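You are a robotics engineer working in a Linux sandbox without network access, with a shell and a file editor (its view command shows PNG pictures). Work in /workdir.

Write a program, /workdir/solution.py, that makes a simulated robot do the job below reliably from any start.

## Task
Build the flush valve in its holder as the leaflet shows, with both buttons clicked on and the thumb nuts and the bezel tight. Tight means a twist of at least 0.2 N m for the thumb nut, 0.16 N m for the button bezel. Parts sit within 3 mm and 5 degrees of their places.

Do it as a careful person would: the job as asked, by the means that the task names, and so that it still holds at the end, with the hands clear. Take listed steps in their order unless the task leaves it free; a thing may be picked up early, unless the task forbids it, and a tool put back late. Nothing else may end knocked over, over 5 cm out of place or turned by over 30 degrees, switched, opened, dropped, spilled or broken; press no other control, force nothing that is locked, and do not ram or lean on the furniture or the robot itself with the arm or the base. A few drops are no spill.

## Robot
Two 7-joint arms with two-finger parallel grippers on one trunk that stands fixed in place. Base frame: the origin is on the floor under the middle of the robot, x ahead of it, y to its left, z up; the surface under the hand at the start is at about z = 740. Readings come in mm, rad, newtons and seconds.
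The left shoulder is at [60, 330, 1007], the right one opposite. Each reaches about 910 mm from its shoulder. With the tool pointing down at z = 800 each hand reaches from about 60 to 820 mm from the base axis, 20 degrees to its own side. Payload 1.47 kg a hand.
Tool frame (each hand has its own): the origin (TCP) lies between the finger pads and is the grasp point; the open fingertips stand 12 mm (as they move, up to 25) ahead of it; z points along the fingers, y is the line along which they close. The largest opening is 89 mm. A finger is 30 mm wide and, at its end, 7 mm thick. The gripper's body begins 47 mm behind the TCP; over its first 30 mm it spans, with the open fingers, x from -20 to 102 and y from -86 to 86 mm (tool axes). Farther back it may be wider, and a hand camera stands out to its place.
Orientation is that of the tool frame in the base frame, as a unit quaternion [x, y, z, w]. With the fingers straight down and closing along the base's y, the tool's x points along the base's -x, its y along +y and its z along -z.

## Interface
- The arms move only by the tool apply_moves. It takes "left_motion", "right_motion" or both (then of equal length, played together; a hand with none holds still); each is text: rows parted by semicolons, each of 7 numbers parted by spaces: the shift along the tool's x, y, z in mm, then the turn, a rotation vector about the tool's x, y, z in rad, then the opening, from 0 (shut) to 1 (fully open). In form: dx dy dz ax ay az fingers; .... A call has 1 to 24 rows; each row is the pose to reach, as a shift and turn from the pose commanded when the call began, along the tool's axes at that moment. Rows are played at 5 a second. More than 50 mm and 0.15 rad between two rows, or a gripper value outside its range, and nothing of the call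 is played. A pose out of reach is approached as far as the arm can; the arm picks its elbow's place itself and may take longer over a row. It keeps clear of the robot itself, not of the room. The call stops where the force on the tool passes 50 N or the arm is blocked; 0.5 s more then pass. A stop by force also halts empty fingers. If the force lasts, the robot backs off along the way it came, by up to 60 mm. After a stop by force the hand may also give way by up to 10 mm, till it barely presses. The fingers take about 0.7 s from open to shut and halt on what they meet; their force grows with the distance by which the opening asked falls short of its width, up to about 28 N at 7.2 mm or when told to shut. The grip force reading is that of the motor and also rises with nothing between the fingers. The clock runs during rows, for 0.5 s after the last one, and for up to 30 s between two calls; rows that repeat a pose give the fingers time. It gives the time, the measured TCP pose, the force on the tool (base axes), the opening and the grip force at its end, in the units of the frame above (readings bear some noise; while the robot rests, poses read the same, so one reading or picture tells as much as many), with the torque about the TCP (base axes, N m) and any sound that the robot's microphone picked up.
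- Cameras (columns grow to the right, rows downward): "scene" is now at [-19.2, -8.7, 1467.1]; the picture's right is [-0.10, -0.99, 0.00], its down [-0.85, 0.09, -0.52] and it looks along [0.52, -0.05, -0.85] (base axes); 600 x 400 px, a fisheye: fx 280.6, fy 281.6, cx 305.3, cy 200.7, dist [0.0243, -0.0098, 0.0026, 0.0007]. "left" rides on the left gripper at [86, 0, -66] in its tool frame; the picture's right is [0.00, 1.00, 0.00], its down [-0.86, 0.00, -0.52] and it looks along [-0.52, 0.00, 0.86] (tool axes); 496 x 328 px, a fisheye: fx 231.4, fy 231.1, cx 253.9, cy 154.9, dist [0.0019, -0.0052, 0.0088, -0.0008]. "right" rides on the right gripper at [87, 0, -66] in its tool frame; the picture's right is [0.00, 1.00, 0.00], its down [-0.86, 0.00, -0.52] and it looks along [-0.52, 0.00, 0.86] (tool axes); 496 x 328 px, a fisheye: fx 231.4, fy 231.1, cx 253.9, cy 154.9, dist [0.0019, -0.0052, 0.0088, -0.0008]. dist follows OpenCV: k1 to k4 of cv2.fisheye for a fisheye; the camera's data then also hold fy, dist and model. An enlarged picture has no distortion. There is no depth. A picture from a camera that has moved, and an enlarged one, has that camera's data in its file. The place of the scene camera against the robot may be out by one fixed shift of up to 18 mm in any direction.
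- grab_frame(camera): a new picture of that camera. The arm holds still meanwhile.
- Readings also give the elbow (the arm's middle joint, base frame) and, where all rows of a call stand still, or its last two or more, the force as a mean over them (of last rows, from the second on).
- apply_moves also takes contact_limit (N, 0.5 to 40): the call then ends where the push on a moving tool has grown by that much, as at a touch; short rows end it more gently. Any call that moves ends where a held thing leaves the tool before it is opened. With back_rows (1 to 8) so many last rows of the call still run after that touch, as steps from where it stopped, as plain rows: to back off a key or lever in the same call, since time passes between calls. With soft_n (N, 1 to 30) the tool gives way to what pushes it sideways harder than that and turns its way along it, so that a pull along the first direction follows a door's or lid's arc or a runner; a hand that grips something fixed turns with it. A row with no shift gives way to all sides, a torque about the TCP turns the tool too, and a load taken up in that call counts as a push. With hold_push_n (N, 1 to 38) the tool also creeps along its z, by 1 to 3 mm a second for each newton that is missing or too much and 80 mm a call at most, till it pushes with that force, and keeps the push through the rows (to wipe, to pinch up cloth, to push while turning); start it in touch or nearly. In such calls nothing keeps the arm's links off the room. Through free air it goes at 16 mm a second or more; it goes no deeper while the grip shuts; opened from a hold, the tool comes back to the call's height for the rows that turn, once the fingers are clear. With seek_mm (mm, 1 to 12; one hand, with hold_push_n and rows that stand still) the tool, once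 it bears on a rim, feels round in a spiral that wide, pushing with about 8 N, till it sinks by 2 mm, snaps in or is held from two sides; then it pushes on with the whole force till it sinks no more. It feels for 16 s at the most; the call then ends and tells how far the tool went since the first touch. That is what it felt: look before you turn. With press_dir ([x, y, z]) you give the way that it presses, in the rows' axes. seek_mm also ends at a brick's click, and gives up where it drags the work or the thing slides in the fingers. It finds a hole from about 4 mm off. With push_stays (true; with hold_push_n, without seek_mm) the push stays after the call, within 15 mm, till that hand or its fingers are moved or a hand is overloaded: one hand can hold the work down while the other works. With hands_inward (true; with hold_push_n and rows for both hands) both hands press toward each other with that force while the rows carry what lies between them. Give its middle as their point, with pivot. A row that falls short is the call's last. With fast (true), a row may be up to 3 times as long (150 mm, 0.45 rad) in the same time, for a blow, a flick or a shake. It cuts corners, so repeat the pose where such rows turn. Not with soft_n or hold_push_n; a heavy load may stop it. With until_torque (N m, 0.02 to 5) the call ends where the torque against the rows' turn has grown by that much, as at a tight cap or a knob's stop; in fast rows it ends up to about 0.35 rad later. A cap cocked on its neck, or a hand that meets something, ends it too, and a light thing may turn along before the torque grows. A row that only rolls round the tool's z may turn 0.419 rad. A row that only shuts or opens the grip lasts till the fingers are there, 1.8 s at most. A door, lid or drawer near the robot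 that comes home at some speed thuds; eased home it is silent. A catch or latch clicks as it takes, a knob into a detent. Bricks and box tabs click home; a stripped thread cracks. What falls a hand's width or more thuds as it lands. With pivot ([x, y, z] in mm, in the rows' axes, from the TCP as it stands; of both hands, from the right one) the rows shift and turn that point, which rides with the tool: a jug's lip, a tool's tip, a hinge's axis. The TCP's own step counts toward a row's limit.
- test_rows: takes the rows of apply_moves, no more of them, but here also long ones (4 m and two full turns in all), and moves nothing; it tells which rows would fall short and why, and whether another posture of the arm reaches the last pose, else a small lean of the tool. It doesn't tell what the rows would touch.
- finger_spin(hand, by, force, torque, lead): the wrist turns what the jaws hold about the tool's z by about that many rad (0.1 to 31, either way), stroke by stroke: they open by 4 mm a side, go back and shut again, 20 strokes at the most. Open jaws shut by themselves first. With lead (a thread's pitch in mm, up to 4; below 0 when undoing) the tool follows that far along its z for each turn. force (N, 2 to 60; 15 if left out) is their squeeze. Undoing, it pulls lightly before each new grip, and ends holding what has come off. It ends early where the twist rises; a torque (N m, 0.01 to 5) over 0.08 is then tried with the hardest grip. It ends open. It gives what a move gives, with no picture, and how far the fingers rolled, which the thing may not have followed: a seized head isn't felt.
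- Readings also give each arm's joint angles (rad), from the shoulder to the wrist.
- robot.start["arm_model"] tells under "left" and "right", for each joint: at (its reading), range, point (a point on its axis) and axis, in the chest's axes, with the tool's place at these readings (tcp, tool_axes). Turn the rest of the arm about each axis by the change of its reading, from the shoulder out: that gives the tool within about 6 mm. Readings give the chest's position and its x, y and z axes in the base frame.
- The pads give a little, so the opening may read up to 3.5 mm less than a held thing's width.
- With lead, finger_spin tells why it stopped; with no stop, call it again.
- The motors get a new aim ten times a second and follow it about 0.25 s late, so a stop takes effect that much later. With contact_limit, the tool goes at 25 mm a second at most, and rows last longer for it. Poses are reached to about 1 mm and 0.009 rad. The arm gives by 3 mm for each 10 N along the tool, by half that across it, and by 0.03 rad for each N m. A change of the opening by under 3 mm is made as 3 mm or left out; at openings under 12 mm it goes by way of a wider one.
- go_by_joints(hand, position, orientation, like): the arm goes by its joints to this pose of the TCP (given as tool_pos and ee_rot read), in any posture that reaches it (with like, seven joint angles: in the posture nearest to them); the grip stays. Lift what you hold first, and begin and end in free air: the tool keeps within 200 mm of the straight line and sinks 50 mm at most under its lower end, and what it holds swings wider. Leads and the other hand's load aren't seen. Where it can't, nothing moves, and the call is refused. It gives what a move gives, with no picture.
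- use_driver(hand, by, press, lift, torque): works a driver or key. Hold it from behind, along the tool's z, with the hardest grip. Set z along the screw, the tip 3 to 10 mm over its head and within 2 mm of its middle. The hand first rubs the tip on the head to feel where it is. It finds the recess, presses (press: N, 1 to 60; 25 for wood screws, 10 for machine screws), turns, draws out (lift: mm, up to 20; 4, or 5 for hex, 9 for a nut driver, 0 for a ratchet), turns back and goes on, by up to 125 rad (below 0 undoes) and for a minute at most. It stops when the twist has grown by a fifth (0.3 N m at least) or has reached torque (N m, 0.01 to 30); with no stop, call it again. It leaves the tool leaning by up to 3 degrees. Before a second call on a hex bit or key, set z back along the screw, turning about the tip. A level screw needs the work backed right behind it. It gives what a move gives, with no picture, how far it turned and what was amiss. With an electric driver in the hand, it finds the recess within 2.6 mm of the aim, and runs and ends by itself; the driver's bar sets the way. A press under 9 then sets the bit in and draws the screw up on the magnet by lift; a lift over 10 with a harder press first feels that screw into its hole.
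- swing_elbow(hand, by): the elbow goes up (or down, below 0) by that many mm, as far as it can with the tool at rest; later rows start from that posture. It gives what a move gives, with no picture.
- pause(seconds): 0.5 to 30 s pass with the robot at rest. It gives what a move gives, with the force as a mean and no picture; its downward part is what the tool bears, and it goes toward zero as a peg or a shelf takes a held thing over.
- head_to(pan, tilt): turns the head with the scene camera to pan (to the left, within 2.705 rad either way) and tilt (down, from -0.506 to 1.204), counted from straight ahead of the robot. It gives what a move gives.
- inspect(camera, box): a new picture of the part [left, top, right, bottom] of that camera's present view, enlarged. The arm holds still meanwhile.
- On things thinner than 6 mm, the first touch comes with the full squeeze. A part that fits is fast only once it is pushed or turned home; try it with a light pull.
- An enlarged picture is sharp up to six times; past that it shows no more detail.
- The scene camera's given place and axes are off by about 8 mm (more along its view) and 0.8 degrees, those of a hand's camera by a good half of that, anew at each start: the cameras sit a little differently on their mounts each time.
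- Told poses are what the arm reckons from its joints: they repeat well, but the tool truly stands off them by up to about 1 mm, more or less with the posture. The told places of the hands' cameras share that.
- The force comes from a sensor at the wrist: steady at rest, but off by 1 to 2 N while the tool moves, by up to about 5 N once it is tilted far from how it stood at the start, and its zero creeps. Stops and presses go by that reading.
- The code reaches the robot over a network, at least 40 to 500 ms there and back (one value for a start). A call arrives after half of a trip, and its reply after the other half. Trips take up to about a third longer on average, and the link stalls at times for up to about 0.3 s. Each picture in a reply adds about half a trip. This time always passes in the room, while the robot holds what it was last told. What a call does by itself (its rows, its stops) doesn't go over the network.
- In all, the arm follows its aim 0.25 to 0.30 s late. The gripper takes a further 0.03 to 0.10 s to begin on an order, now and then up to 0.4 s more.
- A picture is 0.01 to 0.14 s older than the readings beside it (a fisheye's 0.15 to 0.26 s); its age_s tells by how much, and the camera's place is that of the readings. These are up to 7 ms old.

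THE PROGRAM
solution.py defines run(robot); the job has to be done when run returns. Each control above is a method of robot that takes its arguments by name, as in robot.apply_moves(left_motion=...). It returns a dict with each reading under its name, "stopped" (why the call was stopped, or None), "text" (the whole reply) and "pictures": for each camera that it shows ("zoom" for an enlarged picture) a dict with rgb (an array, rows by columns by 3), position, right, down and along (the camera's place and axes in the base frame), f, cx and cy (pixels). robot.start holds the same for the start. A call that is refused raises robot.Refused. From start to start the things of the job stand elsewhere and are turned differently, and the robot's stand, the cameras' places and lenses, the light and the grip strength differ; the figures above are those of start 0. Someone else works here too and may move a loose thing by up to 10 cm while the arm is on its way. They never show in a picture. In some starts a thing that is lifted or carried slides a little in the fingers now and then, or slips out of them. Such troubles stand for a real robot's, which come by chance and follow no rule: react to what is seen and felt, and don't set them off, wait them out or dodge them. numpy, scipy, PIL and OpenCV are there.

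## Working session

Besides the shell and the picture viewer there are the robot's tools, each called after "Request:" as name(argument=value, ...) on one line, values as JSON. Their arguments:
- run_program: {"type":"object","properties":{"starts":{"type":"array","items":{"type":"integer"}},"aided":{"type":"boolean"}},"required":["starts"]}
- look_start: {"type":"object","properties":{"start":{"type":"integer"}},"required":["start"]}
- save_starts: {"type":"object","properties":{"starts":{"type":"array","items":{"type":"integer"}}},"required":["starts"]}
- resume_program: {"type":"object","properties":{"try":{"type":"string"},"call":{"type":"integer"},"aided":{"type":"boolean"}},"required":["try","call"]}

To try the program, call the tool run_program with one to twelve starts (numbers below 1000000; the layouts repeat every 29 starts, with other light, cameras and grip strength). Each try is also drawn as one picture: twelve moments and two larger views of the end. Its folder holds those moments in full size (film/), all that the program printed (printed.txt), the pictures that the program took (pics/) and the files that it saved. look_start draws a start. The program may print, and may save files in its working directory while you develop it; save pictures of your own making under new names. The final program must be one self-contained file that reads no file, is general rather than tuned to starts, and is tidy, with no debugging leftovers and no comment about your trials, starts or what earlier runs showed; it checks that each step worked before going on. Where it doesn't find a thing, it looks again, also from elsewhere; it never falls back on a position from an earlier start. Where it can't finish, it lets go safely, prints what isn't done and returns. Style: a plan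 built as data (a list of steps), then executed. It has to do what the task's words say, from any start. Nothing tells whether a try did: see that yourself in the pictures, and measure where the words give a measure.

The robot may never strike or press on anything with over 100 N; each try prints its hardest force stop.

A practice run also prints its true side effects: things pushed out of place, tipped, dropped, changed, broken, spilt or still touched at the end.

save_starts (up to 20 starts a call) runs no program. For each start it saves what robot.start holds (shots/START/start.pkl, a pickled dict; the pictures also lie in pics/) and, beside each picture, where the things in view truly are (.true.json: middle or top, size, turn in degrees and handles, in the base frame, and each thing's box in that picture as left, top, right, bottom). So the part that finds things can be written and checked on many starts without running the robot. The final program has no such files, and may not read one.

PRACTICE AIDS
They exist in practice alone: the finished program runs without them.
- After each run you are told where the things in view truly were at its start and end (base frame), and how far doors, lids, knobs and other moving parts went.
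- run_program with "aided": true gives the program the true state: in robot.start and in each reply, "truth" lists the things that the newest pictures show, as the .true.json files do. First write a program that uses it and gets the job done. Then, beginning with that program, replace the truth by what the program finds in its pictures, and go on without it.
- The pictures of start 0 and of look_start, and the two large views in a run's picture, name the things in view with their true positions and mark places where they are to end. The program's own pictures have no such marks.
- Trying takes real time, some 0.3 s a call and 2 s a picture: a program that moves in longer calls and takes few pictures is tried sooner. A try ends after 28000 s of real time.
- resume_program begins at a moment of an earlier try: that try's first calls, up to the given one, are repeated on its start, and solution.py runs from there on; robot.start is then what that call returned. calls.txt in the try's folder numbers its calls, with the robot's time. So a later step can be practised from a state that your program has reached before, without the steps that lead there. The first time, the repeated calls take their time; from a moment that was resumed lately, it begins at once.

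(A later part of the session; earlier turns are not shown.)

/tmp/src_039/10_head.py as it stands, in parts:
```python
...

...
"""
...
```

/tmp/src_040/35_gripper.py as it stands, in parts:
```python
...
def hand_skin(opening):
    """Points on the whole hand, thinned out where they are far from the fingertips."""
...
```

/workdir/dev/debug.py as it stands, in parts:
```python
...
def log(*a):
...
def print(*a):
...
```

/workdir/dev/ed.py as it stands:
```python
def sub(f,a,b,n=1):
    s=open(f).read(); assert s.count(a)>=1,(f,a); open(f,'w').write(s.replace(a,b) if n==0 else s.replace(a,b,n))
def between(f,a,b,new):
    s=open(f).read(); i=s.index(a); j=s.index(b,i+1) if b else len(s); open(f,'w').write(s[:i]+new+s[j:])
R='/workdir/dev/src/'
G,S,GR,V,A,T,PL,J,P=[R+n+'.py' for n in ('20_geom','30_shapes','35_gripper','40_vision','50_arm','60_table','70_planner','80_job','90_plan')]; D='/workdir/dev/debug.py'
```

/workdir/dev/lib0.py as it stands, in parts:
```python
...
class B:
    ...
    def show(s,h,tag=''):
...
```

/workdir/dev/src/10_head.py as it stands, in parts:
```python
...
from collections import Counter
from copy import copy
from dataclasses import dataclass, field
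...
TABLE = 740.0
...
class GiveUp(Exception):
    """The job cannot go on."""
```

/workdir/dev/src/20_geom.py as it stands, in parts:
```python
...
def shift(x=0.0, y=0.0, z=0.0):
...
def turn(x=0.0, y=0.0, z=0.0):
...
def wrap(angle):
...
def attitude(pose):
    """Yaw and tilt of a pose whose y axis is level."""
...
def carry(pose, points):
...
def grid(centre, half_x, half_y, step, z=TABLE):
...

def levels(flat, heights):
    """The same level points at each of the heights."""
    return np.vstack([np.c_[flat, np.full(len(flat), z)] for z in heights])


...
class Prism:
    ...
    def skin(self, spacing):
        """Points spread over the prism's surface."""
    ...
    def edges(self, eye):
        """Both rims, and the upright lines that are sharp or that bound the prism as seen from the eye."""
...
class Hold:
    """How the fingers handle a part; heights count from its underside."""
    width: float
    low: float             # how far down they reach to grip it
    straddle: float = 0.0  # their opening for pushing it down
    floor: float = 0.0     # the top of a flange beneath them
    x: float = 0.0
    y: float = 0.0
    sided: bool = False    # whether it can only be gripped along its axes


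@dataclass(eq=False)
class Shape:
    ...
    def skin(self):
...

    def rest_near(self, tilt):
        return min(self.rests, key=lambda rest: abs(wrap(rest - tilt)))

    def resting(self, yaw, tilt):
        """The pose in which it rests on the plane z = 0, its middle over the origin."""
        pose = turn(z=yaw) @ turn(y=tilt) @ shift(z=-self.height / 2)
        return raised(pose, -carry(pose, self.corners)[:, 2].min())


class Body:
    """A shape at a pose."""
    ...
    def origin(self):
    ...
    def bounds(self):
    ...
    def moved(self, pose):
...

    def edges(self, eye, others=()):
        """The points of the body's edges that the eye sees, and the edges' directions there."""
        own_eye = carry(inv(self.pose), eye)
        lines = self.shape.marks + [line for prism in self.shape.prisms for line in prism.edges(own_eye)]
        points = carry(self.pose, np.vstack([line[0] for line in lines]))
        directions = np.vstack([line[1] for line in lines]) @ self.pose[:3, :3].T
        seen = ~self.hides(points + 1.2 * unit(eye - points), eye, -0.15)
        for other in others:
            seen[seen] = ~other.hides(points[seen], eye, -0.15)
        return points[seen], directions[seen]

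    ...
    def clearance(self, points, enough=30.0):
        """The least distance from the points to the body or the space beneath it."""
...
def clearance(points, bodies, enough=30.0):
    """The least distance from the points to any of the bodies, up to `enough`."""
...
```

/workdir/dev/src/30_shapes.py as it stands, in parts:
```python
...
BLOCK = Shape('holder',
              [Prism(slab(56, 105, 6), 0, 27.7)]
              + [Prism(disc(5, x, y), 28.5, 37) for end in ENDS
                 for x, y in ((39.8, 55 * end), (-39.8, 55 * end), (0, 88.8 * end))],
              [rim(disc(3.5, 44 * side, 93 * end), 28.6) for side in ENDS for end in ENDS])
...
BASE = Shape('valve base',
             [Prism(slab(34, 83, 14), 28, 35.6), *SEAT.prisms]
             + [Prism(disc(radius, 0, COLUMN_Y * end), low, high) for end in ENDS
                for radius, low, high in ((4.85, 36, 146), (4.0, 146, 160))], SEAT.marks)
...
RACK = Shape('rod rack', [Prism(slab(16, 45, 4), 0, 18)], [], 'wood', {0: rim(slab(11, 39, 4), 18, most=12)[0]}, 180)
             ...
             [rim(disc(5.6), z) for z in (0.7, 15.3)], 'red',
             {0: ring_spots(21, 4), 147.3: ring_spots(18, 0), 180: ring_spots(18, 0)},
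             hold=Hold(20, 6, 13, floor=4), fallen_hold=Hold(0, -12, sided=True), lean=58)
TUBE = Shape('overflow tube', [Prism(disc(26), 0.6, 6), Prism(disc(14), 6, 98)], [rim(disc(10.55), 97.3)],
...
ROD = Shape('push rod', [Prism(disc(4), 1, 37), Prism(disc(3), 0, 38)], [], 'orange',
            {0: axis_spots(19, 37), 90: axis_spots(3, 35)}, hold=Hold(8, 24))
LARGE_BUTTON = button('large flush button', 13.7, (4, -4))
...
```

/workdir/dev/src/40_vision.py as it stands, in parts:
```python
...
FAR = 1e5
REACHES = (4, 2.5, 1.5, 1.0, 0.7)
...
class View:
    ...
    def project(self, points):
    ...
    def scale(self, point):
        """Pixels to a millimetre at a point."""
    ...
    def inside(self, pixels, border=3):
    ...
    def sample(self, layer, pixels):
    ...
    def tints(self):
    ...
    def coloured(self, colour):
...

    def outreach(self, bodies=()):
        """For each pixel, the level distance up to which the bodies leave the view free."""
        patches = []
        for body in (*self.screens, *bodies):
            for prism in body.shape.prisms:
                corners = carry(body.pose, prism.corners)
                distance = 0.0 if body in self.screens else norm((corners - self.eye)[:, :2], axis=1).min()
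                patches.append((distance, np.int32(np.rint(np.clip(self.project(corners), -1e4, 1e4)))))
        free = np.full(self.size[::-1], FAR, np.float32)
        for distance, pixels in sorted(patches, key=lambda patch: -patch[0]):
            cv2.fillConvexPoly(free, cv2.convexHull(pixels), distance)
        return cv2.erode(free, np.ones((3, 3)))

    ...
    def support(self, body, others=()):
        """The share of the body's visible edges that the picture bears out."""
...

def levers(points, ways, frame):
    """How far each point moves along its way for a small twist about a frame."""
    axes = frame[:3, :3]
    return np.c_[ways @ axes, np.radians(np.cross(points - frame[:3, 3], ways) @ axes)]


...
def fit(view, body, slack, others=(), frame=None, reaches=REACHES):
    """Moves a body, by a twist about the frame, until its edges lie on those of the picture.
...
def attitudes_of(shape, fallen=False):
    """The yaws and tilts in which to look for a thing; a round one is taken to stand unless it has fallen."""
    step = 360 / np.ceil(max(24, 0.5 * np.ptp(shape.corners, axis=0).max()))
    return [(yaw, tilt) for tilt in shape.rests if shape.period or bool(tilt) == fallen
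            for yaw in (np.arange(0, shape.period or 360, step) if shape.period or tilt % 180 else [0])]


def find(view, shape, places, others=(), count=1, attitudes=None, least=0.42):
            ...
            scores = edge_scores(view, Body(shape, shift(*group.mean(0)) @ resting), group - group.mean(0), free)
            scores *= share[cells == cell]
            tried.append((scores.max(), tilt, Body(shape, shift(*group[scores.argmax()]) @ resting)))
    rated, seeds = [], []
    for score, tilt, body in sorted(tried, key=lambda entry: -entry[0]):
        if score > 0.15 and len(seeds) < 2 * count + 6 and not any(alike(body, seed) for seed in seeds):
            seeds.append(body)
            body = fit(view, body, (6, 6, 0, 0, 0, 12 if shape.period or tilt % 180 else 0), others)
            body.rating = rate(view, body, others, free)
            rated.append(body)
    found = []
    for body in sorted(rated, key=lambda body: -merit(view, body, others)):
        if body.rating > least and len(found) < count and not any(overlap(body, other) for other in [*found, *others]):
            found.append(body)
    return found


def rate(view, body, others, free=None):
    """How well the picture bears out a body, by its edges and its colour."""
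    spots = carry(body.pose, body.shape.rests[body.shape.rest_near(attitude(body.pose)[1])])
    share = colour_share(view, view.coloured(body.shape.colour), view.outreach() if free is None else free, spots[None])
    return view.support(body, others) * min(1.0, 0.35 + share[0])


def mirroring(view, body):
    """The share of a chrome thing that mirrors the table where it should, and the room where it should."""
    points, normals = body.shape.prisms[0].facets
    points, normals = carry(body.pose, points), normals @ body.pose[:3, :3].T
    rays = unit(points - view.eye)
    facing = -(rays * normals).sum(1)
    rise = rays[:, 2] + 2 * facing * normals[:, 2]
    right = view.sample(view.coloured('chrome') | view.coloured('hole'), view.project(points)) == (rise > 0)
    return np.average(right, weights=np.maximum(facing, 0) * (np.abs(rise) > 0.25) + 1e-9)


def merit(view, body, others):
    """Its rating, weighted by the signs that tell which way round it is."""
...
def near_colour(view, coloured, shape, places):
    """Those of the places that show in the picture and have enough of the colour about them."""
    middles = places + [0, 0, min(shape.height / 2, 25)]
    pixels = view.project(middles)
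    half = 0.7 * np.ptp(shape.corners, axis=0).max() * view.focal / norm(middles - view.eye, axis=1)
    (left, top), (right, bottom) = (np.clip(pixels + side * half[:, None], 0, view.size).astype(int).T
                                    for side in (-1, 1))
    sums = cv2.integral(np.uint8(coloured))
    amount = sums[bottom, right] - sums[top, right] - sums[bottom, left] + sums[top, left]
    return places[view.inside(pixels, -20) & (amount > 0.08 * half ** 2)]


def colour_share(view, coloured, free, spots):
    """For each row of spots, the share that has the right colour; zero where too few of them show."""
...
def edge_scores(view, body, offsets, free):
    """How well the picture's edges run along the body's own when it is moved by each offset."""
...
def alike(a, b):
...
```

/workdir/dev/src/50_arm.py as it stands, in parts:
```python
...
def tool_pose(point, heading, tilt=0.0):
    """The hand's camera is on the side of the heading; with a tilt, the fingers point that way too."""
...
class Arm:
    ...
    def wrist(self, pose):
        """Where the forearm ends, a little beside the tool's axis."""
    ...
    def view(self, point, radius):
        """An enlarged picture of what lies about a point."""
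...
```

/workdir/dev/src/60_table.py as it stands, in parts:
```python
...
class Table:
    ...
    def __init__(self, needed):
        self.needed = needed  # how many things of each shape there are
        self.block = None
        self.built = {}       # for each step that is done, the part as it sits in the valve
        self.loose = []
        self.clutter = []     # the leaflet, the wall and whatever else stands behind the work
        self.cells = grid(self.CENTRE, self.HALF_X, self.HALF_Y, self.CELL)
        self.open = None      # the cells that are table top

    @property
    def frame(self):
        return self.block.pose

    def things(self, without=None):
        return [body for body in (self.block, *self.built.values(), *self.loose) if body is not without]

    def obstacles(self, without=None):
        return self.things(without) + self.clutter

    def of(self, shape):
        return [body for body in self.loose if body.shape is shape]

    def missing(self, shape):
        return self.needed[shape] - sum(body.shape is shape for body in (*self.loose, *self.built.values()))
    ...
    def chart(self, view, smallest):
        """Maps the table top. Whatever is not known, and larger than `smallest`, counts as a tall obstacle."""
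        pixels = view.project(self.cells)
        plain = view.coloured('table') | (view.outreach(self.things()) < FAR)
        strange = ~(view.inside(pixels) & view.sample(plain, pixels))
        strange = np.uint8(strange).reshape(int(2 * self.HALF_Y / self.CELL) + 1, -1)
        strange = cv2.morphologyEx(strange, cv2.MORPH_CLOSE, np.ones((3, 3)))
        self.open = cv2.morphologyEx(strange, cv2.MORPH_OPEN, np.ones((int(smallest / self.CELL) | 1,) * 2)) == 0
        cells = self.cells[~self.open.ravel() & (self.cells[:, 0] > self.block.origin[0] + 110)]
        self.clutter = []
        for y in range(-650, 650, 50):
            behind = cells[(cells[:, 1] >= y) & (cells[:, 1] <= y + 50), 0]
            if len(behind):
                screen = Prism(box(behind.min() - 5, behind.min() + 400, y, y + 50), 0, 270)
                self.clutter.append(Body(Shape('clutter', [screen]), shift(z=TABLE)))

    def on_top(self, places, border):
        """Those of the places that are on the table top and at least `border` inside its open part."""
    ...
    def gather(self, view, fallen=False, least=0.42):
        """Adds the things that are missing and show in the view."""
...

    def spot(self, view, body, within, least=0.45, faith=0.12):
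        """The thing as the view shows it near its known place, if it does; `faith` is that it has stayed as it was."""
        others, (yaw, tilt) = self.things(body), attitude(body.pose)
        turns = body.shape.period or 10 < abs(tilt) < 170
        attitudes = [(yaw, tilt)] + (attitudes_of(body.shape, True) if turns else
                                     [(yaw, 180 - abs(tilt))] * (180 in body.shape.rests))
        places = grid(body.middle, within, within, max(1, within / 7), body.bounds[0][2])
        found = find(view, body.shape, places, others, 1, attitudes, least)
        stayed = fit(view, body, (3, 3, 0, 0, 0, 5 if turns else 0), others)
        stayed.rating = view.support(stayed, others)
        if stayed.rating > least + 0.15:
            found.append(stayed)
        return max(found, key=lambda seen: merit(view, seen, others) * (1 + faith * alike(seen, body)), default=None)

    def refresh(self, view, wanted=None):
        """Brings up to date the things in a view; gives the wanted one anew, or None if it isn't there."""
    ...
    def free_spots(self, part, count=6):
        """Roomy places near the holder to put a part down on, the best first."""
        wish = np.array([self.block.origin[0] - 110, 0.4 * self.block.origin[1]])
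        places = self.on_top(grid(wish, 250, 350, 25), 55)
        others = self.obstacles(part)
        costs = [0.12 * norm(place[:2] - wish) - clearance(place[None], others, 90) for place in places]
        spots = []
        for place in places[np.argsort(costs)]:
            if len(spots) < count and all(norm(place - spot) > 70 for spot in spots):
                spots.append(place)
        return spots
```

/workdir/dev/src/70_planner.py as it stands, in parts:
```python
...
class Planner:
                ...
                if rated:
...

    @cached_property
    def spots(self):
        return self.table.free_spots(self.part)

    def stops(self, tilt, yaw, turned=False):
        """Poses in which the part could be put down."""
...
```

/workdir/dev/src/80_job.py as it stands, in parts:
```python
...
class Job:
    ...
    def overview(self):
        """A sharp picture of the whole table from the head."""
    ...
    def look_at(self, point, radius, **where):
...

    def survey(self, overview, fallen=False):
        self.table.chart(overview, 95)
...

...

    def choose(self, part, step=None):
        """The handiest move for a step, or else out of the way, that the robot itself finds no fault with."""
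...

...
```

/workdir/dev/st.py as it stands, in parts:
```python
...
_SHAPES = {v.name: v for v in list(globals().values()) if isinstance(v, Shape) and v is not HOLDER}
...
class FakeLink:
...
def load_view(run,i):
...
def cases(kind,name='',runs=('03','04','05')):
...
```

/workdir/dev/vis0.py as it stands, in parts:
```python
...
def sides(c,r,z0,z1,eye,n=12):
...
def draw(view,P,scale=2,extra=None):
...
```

```bash
cd /workdir; ls runs/041_start1/pics | sed -n '60,100p' | tr '\n' ' '; grep -E "^ *(98|115)\b" runs/041_start1/calls.txt | cut -c1-250; cat > /tmp/a.py <<'E'
exec(open('/workdir/dev/st.py').read())
v,t,D=load_view('041_start8',870)
L=FakeLink(); arm=Arm(L,'right')
print(t.frame[:3,3]); 
for z in (767.4,779):
  tool=tool_pose((461.6,183.3,z),121,60)
  for b in t.things():
    c=b.clearance(arm.skin(tool,40),60)
    if c<60: print(z,b.shape.name,b.origin,round(c,1), round(b.clearance(carry(tool,hand_skin(40)),60),1))
print(arm.wrist(tool))
E
python /tmp/a.py; grep -E "^ *(87[0-3]) " runs/041_start8/moves.txt | cut -c1-190
```

```text
114_zoom.png 118_zoom.json 118_zoom.png 128_zoom.json 128_zoom.png 133_zoom.json 133_zoom.png 138_zoom.json 138_zoom.png 147_zoom.json 147_zoom.png 153_zoom.json 153_zoom.png 157_zoom.json 157_zoom.png 166_zoom.json 166_zoom.png 172_zoom.json 172_zoom.png 176_zoom.json 176_zoom.png 98 147.9 s apply_moves
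115 171.3 s apply_moves
[594.72 145.63 740.  ]
767.4 holder [594.72 145.63 740.  ] 4.6 4.6
767.4 valve base [594.72 145.63 740.  ] 3.7 3.7
767.4 valve seal [594.7  150.63 782.  ] 18.8 18.8
767.4 overflow tube [594.7  150.63 786.  ] 20.9 20.9
767.4 column spacer [594.39 212.63 776.  ] 48.5 48.5
767.4 large flush button [586.82   9.85 740.  ] 46.8 46.8
767.4 valve bridge [456.    88.07 740.  ] 2.6 2.6
767.4 column spacer [406.96 274.58 753.  ] 6.6 6.6
779 holder [594.72 145.63 740.  ] 10.2 10.2
779 valve base [594.72 145.63 740.  ] 3.7 3.7
779 valve seal [594.7  150.63 782.  ] 19.1 19.1
779 overflow tube [594.7  150.63 786.  ] 21.2 21.2
779 column spacer [594.39 212.63 776.  ] 48.5 48.5
779 large flush button [586.82   9.85 740.  ] 54.1 54.1
779 valve bridge [456.    88.07 740.  ] 14.2 14.2
779 column spacer [406.96 274.58 753.  ] 6.6 6.6
[504.53 -34.42 911.07]
 871 r n1 aim [461.9 182.7 802.9] h121 t60.0 got [461.7 182.3 802.8] h121 t59.9 F[-0.1, -0.4, -0.1] w39.9/40.0 [-0.2  1.4  1.2  1.6 -0.2  0.7 -1.5]
 872 r n9 aim [461.9 182.7 767.4] h121 t60.0 got [461.6 183.3 779.1] h121 t59.8 F[-0.7, -0.6, 0.6] w39.6/40.0 {'contact_limit': 6.0}[-0.2  1.5  1.2  1.6 -0.2  0.7 -1.6]
 873 r n9 aim [461.6 183.3 909.1] h121 t59.8 got [462.6 182.5 909.4] h121 t59.9 F[0.0, -0.6, -0.6] w39.9/40.0 [-0.2  1.3  1.3  1.6 -0.2  0.8 -1.4]
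```

```bash
cd /workdir; cat > solution.py <<'E'
import numpy as np, cv2
def run(robot):
    ims=[]
    for w in (62,56,52,48,44,38,30,20,0):
        r=robot.apply_moves(left_motion='0 0 0 0 0 0 %.4f'%(w/88.7))
        print(w,r['left_grip_width'],r['left_grasp_force'],[ (t['centre'],t['tilt']) for t in r.get('truth',[]) if 'seal' in t['name']])
        if w in (62,48,38,0):
            ims.append(cv2.resize(robot.inspect(camera='left',box=[150,110,350,310])['pictures']['zoom']['rgb'],(400,400)))
    r=robot.apply_moves(left_motion='0 0 -10 0 0 0 0; 0 0 -30 0 0 0 0')
    print(r['left_grip_width'],r['left_grasp_force'],[ (t['centre'],t['tilt']) for t in r.get('truth',[]) if 'seal' in t['name']])
    cv2.imwrite('m.png',np.hstack(ims)[...,::-1])
E
grep -E "^ *(6[0-2]) " runs/041_start1/moves.txt | cut -c1-150
```

```text
  60 l n4 aim [524.8 300.7 953.5] h-15 t-0.1 got [524.9 299.8 954.4] h-15 t-0.1 F[0.1, 0.2, -0.3] w18.7/12.0 [ 0.3  0.  -0.3  2.1  0.   1.1 -0.2]
```

Request:
resume_program(try="041_start1", call=97, aided=true)

```text
start 1: the program ran to its end; ended at 160 s after 14 calls; force stops 0; side effects: flush seal is still touched; picture: runs/042_start1/film.png
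truly, at the start (base frame, mm): valve seal middle [526.0, 300.0, 748.0], turned -134.0 degrees; overflow tube middle [783.0, 192.0, 789.0], turned 77.0 degrees; large float middle [670.0, 257.0, 753.0], turned 144.0 degrees; float collar middle [751.0, 389.0, 747.0], turned 13.0 degrees; small float middle [586.0, 411.0, 751.0], turned 132.0 degrees; float collar middle [479.0, 396.0, 747.0], turned -159.0 degrees; column spacer middle [447.0, -70.0, 790.0], turned -84.0 degrees; push rod middle [565.0, -166.0, 763.0], turned -90.0 degrees; column spacer middle [700.0, 73.0, 790.0], turned 35.0 degrees; push rod middle [565.0, -214.0, 763.0], turned -90.0 degrees; valve bridge middle [461.0, 165.0, 755.0], turned 32.0 degrees; thumb nut middle [496.0, -140.0, 747.0], turned -173.0 degrees; thumb nut middle [683.0, -293.0, 747.0], turned -156.0 degrees; small flush button middle [703.0, -116.0, 749.0], turned 86.0 degrees; large flush button middle [556.0, -313.0, 752.0], turned 172.0 degrees; button bezel middle [525.0, -55.0, 756.0], turned 163.0 degrees
truly, at the end (base frame, mm): valve seal middle [707.0, 151.0, 776.0], turned 114.0 degrees; overflow tube middle [783.0, 192.0, 789.0], turned 77.0 degrees; large float middle [670.0, 257.0, 753.0], turned 144.0 degrees; float collar middle [751.0, 389.0, 747.0], turned 13.0 degrees; small float middle [586.0, 411.0, 751.0], turned 132.0 degrees; float collar middle [479.0, 396.0, 747.0], turned -159.0 degrees; column spacer middle [447.0, -70.0, 790.0], turned -84.0 degrees; push rod middle [565.0, -166.0, 763.0], turned -90.0 degrees; column spacer middle [736.0, 14.0, 753.0], turned 31.0 degrees; push rod middle [565.0, -214.0, 763.0], turned -90.0 degrees; valve bridge middle [461.0, 165.0, 755.0], turned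 32.0 degrees; thumb nut middle [496.0, -140.0, 747.0], turned -173.0 degrees; thumb nut middle [683.0, -293.0, 747.0], turned -156.0 degrees; small flush button middle [703.0, -116.0, 749.0], turned 86.0 degrees; large flush button middle [556.0, -313.0, 752.0], turned 172.0 degrees; button bezel middle [525.0, -55.0, 756.0], turned 163.0 degrees
62 62.0 0.0 [([714.0, 147.0, 748.0], 180)]
56 56.2 0.5 [([714.0, 148.0, 748.0], 180)]
52 50.7 0.2 [([714.0, 148.0, 748.0], 180)]
48 47.6 0.8 [([714.0, 148.0, 748.0], 180)]
44 44.1 1.2 [([714.0, 148.0, 748.0], 180)]
38 37.1 3.2 [([714.0, 148.0, 748.0], 180)]
30 32.8 4.9 [([714.0, 148.0, 748.0], 180)]
20 27.3 24.7 [([714.0, 148.0, 748.0], 180)]
0 27.3 25.3 [([714.0, 148.0, 748.0], 180)]
27.3 25.3 [([707.0, 151.0, 776.0], 180)]
```

View /workdir/runs/042_start1/m.png

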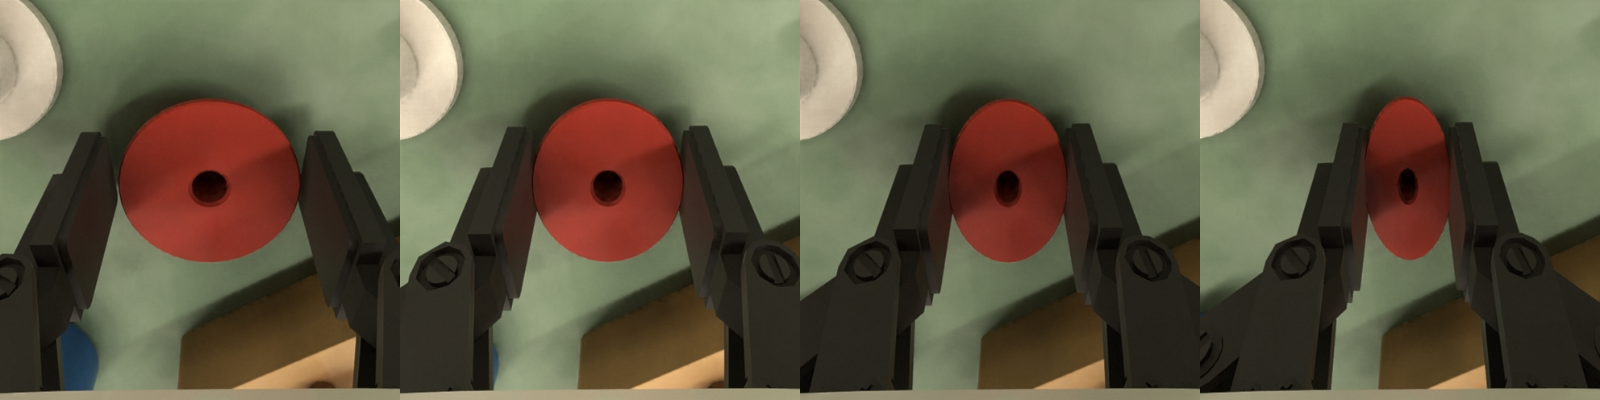

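```bash
cd /workdir; cp -r dev/src /tmp/src_041; cat > /tmp/e.py <<'E'
exec(open('/workdir/dev/ed.py').read())
sub(V,'''def levers(points''','''class Stereo(list):
    """Several views that are matched as one."""

    def match(self, body, others, reach):
        return [np.concatenate(parts) for parts in zip(*(view.match(body, others, reach) for view in self))]


def levers(points''')
sub(V,'''def rate(view''','''def leanings(shape):
    """Yaws and tilts that cover all the ways in which a thing can lean."""
    if shape.period:
        return attitudes_of(shape)[::2]
    step, steepest = np.clip(1000 / shape.size, 10, 22), 90 if max(shape.rests) == 90 else 180
    return [(yaw, tilt) for tilt in np.linspace(0, steepest, int(steepest / step) + 2)
            for yaw in np.linspace(0, 360, int(360 / step * np.sin(np.radians(tilt))) + 1, endpoint=False)]


def find_perched(views, masks, shape, middles, others):
    """Finds a thing that may lean or lie on others, from several views and the pixels in each that may be its own."""
    frees, centre, tried = [view.outreach() for view in views], middles.mean(0), []
    for yaw, tilt in leanings(shape):
        pose = shape.centred(yaw, tilt)
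        spots = middles[:, None] + carry(pose, shape.rests[shape.rest_near(tilt)])
        share = sum(colour_share(*each, spots) for each in zip(views, masks, frees))
        likely = np.argsort(-share)[:200]
        body, offsets = Body(shape, shift(*centre) @ pose), middles[likely] - centre
        scores = share[likely] * sum(edge_scores(view, body, offsets, free) for view, free in zip(views, frees))
        tried.append((scores.max(), body.moved(shift(*offsets[scores.argmax()]) @ body.pose)))
    rated = []
    for _, body in sorted(tried, key=lambda entry: -entry[0])[:16]:
        body = fit(Stereo(views), body, (6, 6, 6, 15, 15, 15), others, shift(*body.middle), (6, 4, *REACHES))
        if not shape.period:
            x, y, z = body.pose[:3, 2]
            body = body.moved(shift(*body.middle) @ shape.centred(*np.degrees(np.arctan2([y, np.hypot(x, y)], [x, z]))))
        body.rating = min(rate(view, body, others) for view in views)
        rated.append(body)
    return max(rated, key=lambda body: sum(merit(view, body, others) for view in views))


def rate(view''')
sub(G,'''    def resting(self, yaw, tilt):
        """The pose in which it rests on the plane z = 0, its middle over the origin."""
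        pose = turn(z=yaw) @ turn(y=tilt) @ shift(z=-self.height / 2)
''','''    def centred(self, yaw, tilt):
        return turn(z=yaw) @ turn(y=tilt) @ shift(z=-self.height / 2)

    def resting(self, yaw, tilt):
        """The pose in which it rests on the plane z = 0, its middle over the origin."""
        pose = self.centred(yaw, tilt)
''')
sub(G,'''    def rest_near(self''','''    @cached_property
    def size(self):
        return np.ptp(self.corners, axis=0).max()

    def rest_near(self''')
sub(V,"0.5 * np.ptp(shape.corners, axis=0).max()","0.5 * shape.size")
sub(V,"0.7 * np.ptp(shape.corners, axis=0).max()","0.7 * shape.size")
sub(T,'''    def spot(self''','''    def strays(self, view, shape):
        """The pixels that have a shape's colour and that no known part accounts for."""
        mask = view.coloured(shape.colour).copy()
        for colour in {body.shape.colour for body in self.things()} - {''}:
            covered = view.outreach([body for body in self.things() if body.shape.colour == colour]) < FAR
            mask &= cv2.dilate(np.uint8(covered), np.ones((5, 5))) * view.coloured(colour) == 0
        return mask

    def spot(self''')
E
python /tmp/e.py; cat > /tmp/a.py <<'E'
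exec(open('/workdir/dev/st.py').read())
import itertools
C=[('041_start9','valve seal',(610,142,755),100,400),('041_start19','valve seal',(530,122,767),77,400),('041_start5','valve seal',(607,349,758),92,400),('041_start8','large float',None,0,0)]
for run,name,p,a,b in C:
    if p is None:
        L=[l for l in open(f'/workdir/runs/{run}/log.txt') if 'DROP float 0,4' in l or 'nowhere' in l]; a,b=int(L[0][:4]),int(L[1][:4]); p=(594.7-31,145.6+52,789)
    p=np.array(p,float); vs=[]
    for f in sorted(glob.glob(f'/workdir/runs/{run}/v*.pkl')):
        n=int(f[-8:-4])
        if a-8<=n<=b:
            v,t,D=load_view(run,n)
            if v.inside(v.project(p),30): vs.append((n,v,t))
    print(run,[(n,round(v.scale(p),1)) for n,v,t in vs])
    if len(vs)<2: continue
    vs=sorted(vs,key=lambda e:-e[1].scale(p))[:2]; t=vs[0][2]; views=[e[1] for e in vs]; shape=_SHAPES[name]
    t.loose=[x for x in t.loose if x.shape is not shape]; t.built={k:x for k,x in t.built.items() if x.shape is not shape}
    t0=time.time(); m=np.vstack([grid(p+[5,-7,0],24,24,4,z) for z in np.arange(p[2]-20,p[2]+30,4)])
    r=find_perched(views,[t.strays(v,shape) for v in views],shape,m,t.things())
    print(r.middle,attitude(r.pose),r.rating,time.time()-t0)
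    globals().setdefault('ims',[]).extend(draw(v,[r],others=t.things()) for v in views)
show(ims,cols=4,size=400)
E
python /tmp/a.py
```

```text
041_start9 [(100, np.float64(2.5)), (130, np.float64(0.8)), (134, np.float64(0.8)), (148, np.float64(1.0))]
[610.45 138.5  740.03] [-97.36 165.15] 0.6901603937149048 1.3413443565368652
041_start19 [(100, np.float64(0.9)), (113, np.float64(1.3)), (118, np.float64(1.2))]
[521.41 117.52 760.55] [-156.92  128.85] 0.6407549977302551 1.1948468685150146
041_start5 [(122, np.float64(0.9)), (126, np.float64(0.9)), (144, np.float64(1.3)), (148, np.float64(0.9))]
[606.89 348.73 757.78] [  9.45 178.21] 0.8607594966888428 1.156263828277588
041_start8 [(256, np.float64(2.8)), (262, np.float64(3.5)), (276, np.float64(1.0)), (280, np.float64(0.8)), (298, np.float64(1.2))]
[562.38 198.63 789.72] [-157.02    0.73] 0.7856088072061539 0.9963996410369873
```

View /tmp/t.png

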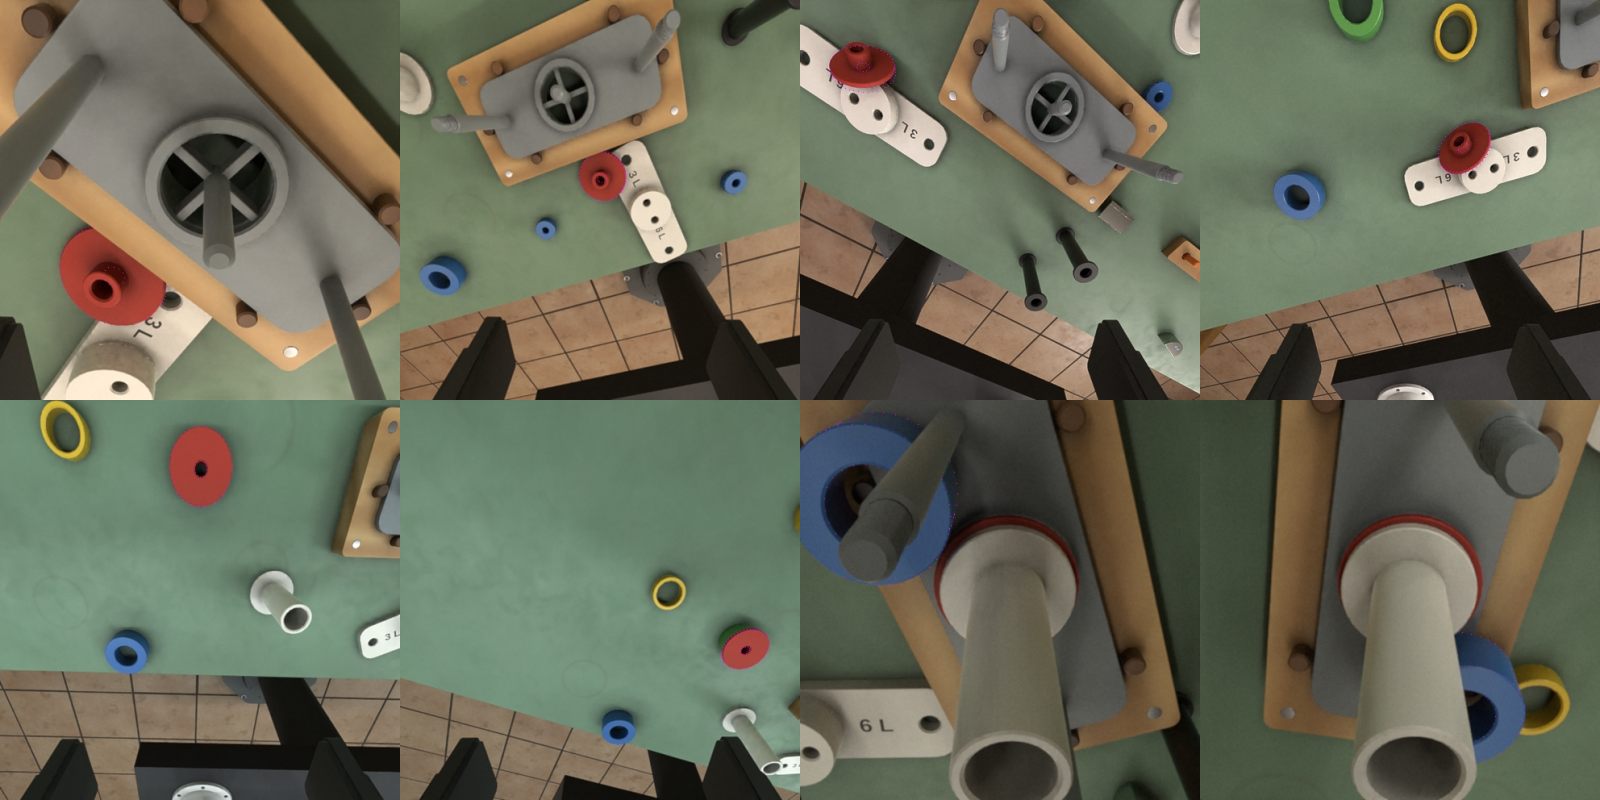

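```bash
cd /workdir; cat > /tmp/e.py <<'E'
exec(open('/workdir/dev/ed.py').read())
between(V,'''    rated = []
    for _, body in sorted(tried, key=lambda entry: -entry[0])[:16]''','def rate(view','''    ranked, rated = [body for _, body in sorted(tried, key=lambda entry: -entry[0])], []
    for way_up in (True, False):
        for body in [body for body in ranked if (body.pose[2, 2] > -0.1) == way_up][:10]:
            body = fit(Stereo(views), body, (6, 6, 6, 15, 15, 15), others, shift(*body.middle), (6, 4, *REACHES))
            if not shape.period:
                x, y, z = body.pose[:3, 2]
                yaw, tilt = np.degrees([np.arctan2(y, x), np.arctan2(np.hypot(x, y), z)])
                body = body.moved(shift(*body.middle) @ shape.centred(yaw, tilt))
            body.rating = min(rate(view, body, others) for view in views) * (body.bounds[0][2] > TABLE - 4)
            evidence = sum((merit(view, body, others) - 0.25) * len(body.edges(view.eye, others)[0]) for view in views)
            rated.append((evidence, body))
    return max(rated, key=lambda entry: entry[0])[1]


''')
E
python /tmp/e.py; python /tmp/a.py
```

```text
041_start9 [(100, np.float64(2.5)), (130, np.float64(0.8)), (134, np.float64(0.8)), (148, np.float64(1.0))]
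[610.3  141.44 752.11] [90.65 12.97] 0.6156545281410217 1.674126148223877
041_start19 [(100, np.float64(0.9)), (113, np.float64(1.3)), (118, np.float64(1.2))]
[530.19 121.59 767.09] [23.27 50.24] 0.6308191418647766 1.3298351764678955
041_start5 [(122, np.float64(0.9)), (126, np.float64(0.9)), (144, np.float64(1.3)), (148, np.float64(0.9))]
[606.99 348.84 757.85] [ 12.52 177.39] 0.8125 1.343904972076416
041_start8 [(256, np.float64(2.8)), (262, np.float64(3.5)), (276, np.float64(1.0)), (280, np.float64(0.8)), (298, np.float64(1.2))]
[562.38 198.63 789.72] [-157.02    0.73] 0.7856088072061539 0.83363938331604
```

```bash
cd /workdir; cat > /tmp/e.py <<'E'
exec(open('/workdir/dev/ed.py').read())
# ---- geometry
sub(G,'''def levels(flat''','''def peaks(points, values, count, spacing, least=-np.inf):
    """Up to `count` points with the highest values, no two of them close together."""
    chosen = []
    while len(chosen) < count and values.max(initial=least) > least:
        chosen.append(points[values.argmax()])
        far = norm(points - chosen[-1], axis=1) > spacing
        points, values = points[far], values[far]
    return chosen


def levels(flat''')
sub(G,'''    sided: bool = False    # whether it can only be gripped along its axes
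''','''    sided: bool = False    # whether it can only be gripped along its axes
    gives: float = 0.0     # by how much it squashes between them
''')
sub(G,'''    def rest_near(self''','''    @property
    def reversible(self):
        """Whether both its ends are alike."""
        return max(self.rests) == 90

    def rest_near(self''')
sub(G,'''    def edges(self, eye, others=()):
        """The points of the body''','''    def reversed(self):
        return self.moved(self.pose @ shift(z=self.shape.height) @ turn(x=180))

    def edges(self, eye, others=()):
        """The points of the body''')
sub(S,"fallen_hold=Hold(0, -12, sided=True), lean=58","fallen_hold=Hold(0, -12, sided=True, gives=29), lean=62")
sub(S,"147.3: ring","145: ring")
sub(S,"hold=Hold(8, 24))","hold=Hold(8, 24), fallen_hold=Hold(0, 24, sided=True))")
# ---- vision
sub(V,"90 if max(shape.rests) == 90 else 180","90 if shape.reversible else 180")
sub(V,'''    def outreach(self''','''    def density(self, mask, points, size):
        """How much of a mask lies about each of the points, over the breadth of a thing of that size."""
        blurred = cv2.GaussianBlur(np.float32(mask), (0, 0), 0.25 * size * self.scale(points.mean(0)))
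        pixels = self.project(points)
        return self.sample(blurred, pixels) * self.inside(pixels)

    def outreach(self''')
between(V,'def find_perched','def mirroring','''def straightened(body):
    """The body with its y axis level, if it is round or nearly lies so; and at rest on the table, if it nearly is."""
    shape, (yaw, tilt), (x, y, z) = body.shape, attitude(body.pose), body.pose[:3, 2]
    if not shape.period:
        yaw, tilt = np.degrees([np.arctan2(y, x), np.arctan2(np.hypot(x, y), z)])
    elif abs(body.pose[2, 1]) > 4 / shape.size:
        return body
    if body.bounds[0][2] < TABLE + 3 and abs(wrap(tilt - shape.rest_near(tilt))) < 220 / shape.size:
        return body.moved(shift(*body.middle[:2], TABLE) @ shape.resting(yaw, shape.rest_near(tilt)))
    return body.moved(shift(*body.middle) @ shape.centred(yaw, tilt))


def find_perched(views, masks, shape, near, others):
    """Finds a thing that may lean or lie on others, from several views and the pixels in each that may be its own."""
    steps = np.linspace(-1, 1, 13) * (10 + 0.2 * shape.size)
    offsets, frees, tried = np.array(list(product(steps, repeat=3))), [view.outreach() for view in views], []
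    for yaw, tilt in leanings(shape):
        body = Body(shape, shift(*near) @ shape.centred(yaw, tilt))
        share = sum(colour_share(*each, offsets[:, None] + body.spots) for each in zip(views, masks, frees))
        likely = np.argsort(-share)[:200]
        scores = share[likely] * sum(edge_scores(view, body, offsets[likely], free) for view, free in zip(views, frees))
        tried.append((scores.max(), body.moved(shift(*offsets[likely[scores.argmax()]]) @ body.pose)))
    ranked, rated = [body for _, body in sorted(tried, key=lambda entry: -entry[0])], []
    for way_up in (True, False):
        for body in [body for body in ranked if (body.pose[2, 2] > -0.1) == way_up][:12]:
            body = fit(Stereo(views), body, (6, 6, 6, 15, 15, 15), others, shift(*body.middle), (6, 4, *REACHES))
            body = straightened(body.reversed() if shape.reversible and body.pose[2, 2] < 0 else body)
            edges = [len(body.edges(view.eye, others)[0]) + 1 for view in views]
            body.rating = np.average([rate(view, body, others, free, mask)
                                      for view, free, mask in zip(views, frees, masks)], weights=edges)
            body.rating *= body.bounds[0][2] > TABLE - 4
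            rated.append((np.dot([merit(view, body, others) - 0.25 for view in views], edges), body))
    return max(rated, key=lambda entry: entry[0])[1]


def rate(view, body, others, free=None, coloured=None):
    """How well the picture bears out a body, by its edges and its colour."""
    if free is None:
        free, coloured = view.outreach(), view.coloured(body.shape.colour)
    return view.support(body, others) * min(1.0, 0.35 + colour_share(view, coloured, free, body.spots[None])[0])


''')
sub(V,"body.rating = rate(view, body, others, free)\n","body.rating = rate(view, body, others, free, coloured)\n")
sub(G,'''    @cached_property
    def bounds(self):''','''    @property
    def spots(self):
        """Points that show its colour."""
        return carry(self.pose, self.shape.rests[self.shape.rest_near(attitude(self.pose)[1])])

    @cached_property
    def bounds(self):''')
# ---- table
sub(T,'''        self.open = None      # the cells that are table top
''','''        self.open = None      # the cells that are table top
        self.backdrop = None  # the view from which they were charted
''')
sub(T,'''        pixels = view.project(self.cells)
        plain''','''        self.backdrop, pixels = view, view.project(self.cells)
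        plain''')
sub(T,'''    def spot(self''','''    def clues(self, overview, shape):
        """Places at which the head sees stray colour of a shape, above all where it showed none before."""
        changed = norm(overview.tints - self.backdrop.tints, axis=-1) > 0.25
        places = self.on_top(self.cells, 0) + [0, 0, 15]
        return peaks(places, overview.density(self.strays(overview, shape) * (0.1 + changed), places, shape.size),
                     3, 90, 0.02)

    def examine(self, views, shape, place):
        """Adds a missing part, however it lies, if several views show it about a place."""
        middles = levels(self.on_top(grid(place, 120, 120, 6), 0)[:, :2], TABLE + np.arange(5, 200, 6))
        masks = [self.strays(view, shape) for view in views]
        amounts = np.mean([view.density(mask, middles, shape.size) ** 0.5 for view, mask in zip(views, masks)], 0)
        found = [find_perched(views, masks, shape, middle, self.things())
                 for middle in peaks(middles, amounts, 4, 0.7 * shape.size, max(0.1, 0.7 * amounts.max(initial=0)))]
        self.loose += sorted((body for body in found if body.rating > 0.52), key=lambda body: -body.rating)[:1]

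    def spot(self''')
between(T,'''        costs = [0.12 * norm''',None,'''        worth = [clearance(place[None], others, 90) - 0.12 * norm(place[:2] - wish) for place in places]
        return peaks(places, np.array(worth), count, 70)
''')
# ---- job
between(J,'    def survey(self','    def choose(self','''    def survey(self, overview):
        self.table.chart(overview, 95)
        self.table.gather(overview)
        self.table.gather(overview)
        self.table.chart(overview, 50)

    def haunts(self, shape, near):
        """Where a missing part may be: about its last place, where the head sees a sign of it, or anywhere."""
        yield from near
        yield from self.table.clues(self.overview(), shape)
        yield self.table.block.origin + [0, 0, 80]
        for y, x in product((0, 230, -230, 460, -460), (-110, 130)):
            yield from self.table.on_top(self.table.block.origin + [[x, y, 0]], 0)

    def search(self, shape, near=()):
        """Looks for a missing part; where one view doesn't show it clearly, two more are taken from the sides."""
        table = self.table
        for place in self.haunts(shape, near):
            views = []
            for winding in (0, 75, -75):
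                with suppress(Trouble):
                    views.append(self.look_at(place, 170, winding=winding))
                    table.refresh(views[-1])
                    table.gather(views[-1], fallen=True, least=0.75)
                if not table.missing(shape):
                    return
            if len(views) > 1:
                table.examine(views, shape, place)
            if not table.missing(shape):
                return
        if not table.of(shape):
            raise GiveUp(f'the {shape.name} is nowhere to be seen')

''')
sub(R+'10_head.py','from copy import copy','from contextlib import suppress\nfrom copy import copy')
E
python /tmp/e.py; sed -n '/def refresh/,/return result/p' dev/src/60_table.py
```

```text
    def refresh(self, view, wanted=None):
        """Brings up to date the things in a view; gives the wanted one anew, or None if it isn't there."""
        result = None
        for body in [body for family in FAMILIES for shape in family for body in self.of(shape)]:
            if body is not wanted and not in_plain_view(view, body, self.things(body)):
                continue
            near = self.spot(view, body, 14)
            found = [near] if near else self.look_for(view, body.shape, 1, self.things(body), least=0.68)[:1]
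            if body is wanted:
                self.swap(body, *found)
                result = found[0] if found else None
            elif found and found[0].rating > 0.68:
                self.swap(body, *found)
        self.gather(view, least=0.6)
        return result
```

```bash
cd /workdir; cat > /tmp/a.py <<'E'
exec(open('/workdir/dev/st.py').read())
import random; random.seed(1)
C=cases('refresh','',('040',)); random.shuffle(C); acc={}
for r,n,l in C[:70]:
    v,t,D=load_view(r,n); th=t.things()
    for b in th:
        if b.shape.name in('holder','valve base','column spacer','push rod','rod rack','button bezel','large flush button','valve bridge') and v.inside(v.project(b.middle),20):
            scr=v.screens; v.screens=[]; own=cv2.erode(np.uint8(v.outreach([b])<FAR),np.ones((7,7)))>0; v.screens=scr
            skip=lambda o:o is b or (b.shape is BASE and o.shape is BLOCK) or (b.shape is ROD and o.shape is RACK)
            own&=v.outreach([o for o in th if not skip(o)])==FAR
            if own.sum()>30: acc.setdefault(b.shape.name,[]).append((np.percentile(v.tints[own],[10,50,90],axis=0).T.ravel(),[v.coloured(c)[own].mean() for c in ('orange','wood','white','black','chrome','yellow','red')]))
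for k,a in acc.items(): print(k.ljust(20),len(a),np.median([x[0] for x in a],0),np.mean([x[1] for x in a],0))
E
python /tmp/a.py
```

```text
push rod             25 [ 0.42  0.76  0.84 -1.36 -1.09 -0.38 -1.11 -0.62  0.1 ] [0.83 0.42 0.   0.   0.11 0.05 0.07]
valve bridge         15 [ 0.17  0.18  0.19 -0.    0.04  0.05 -0.01  0.59  0.69] [0.   0.   0.94 0.06 1.   0.   0.  ]
rod rack             27 [ 0.34  0.39  0.43 -0.49 -0.39 -0.33 -0.73  0.09  0.24] [0.03 0.89 0.   0.   0.6  0.23 0.  ]
column spacer        13 [-0.    0.15  0.19 -0.03  0.04  0.07 -1.42 -0.88 -0.52] [0.   0.   0.03 0.94 0.54 0.   0.  ]
holder               22 [ 0.33  0.37  0.42 -0.5  -0.37 -0.29 -0.73 -0.02  0.24] [0.01 0.84 0.06 0.   0.65 0.23 0.  ]
button bezel         18 [-0.05  0.07  0.2  -0.15 -0.03  0.02 -1.51 -0.65 -0.12] [0.   0.   0.17 0.74 0.43 0.   0.  ]
large flush button   14 [-0.04  0.18  0.21 -0.07 -0.02  0.1  -0.58 -0.23  0.21] [0.   0.   0.47 0.47 0.73 0.   0.  ]
valve base           5 [ 0.12  0.14  0.19 -0.01  0.11  0.13 -0.82 -0.3   0.09] [0.   0.   0.49 0.48 0.99 0.   0.  ]
```

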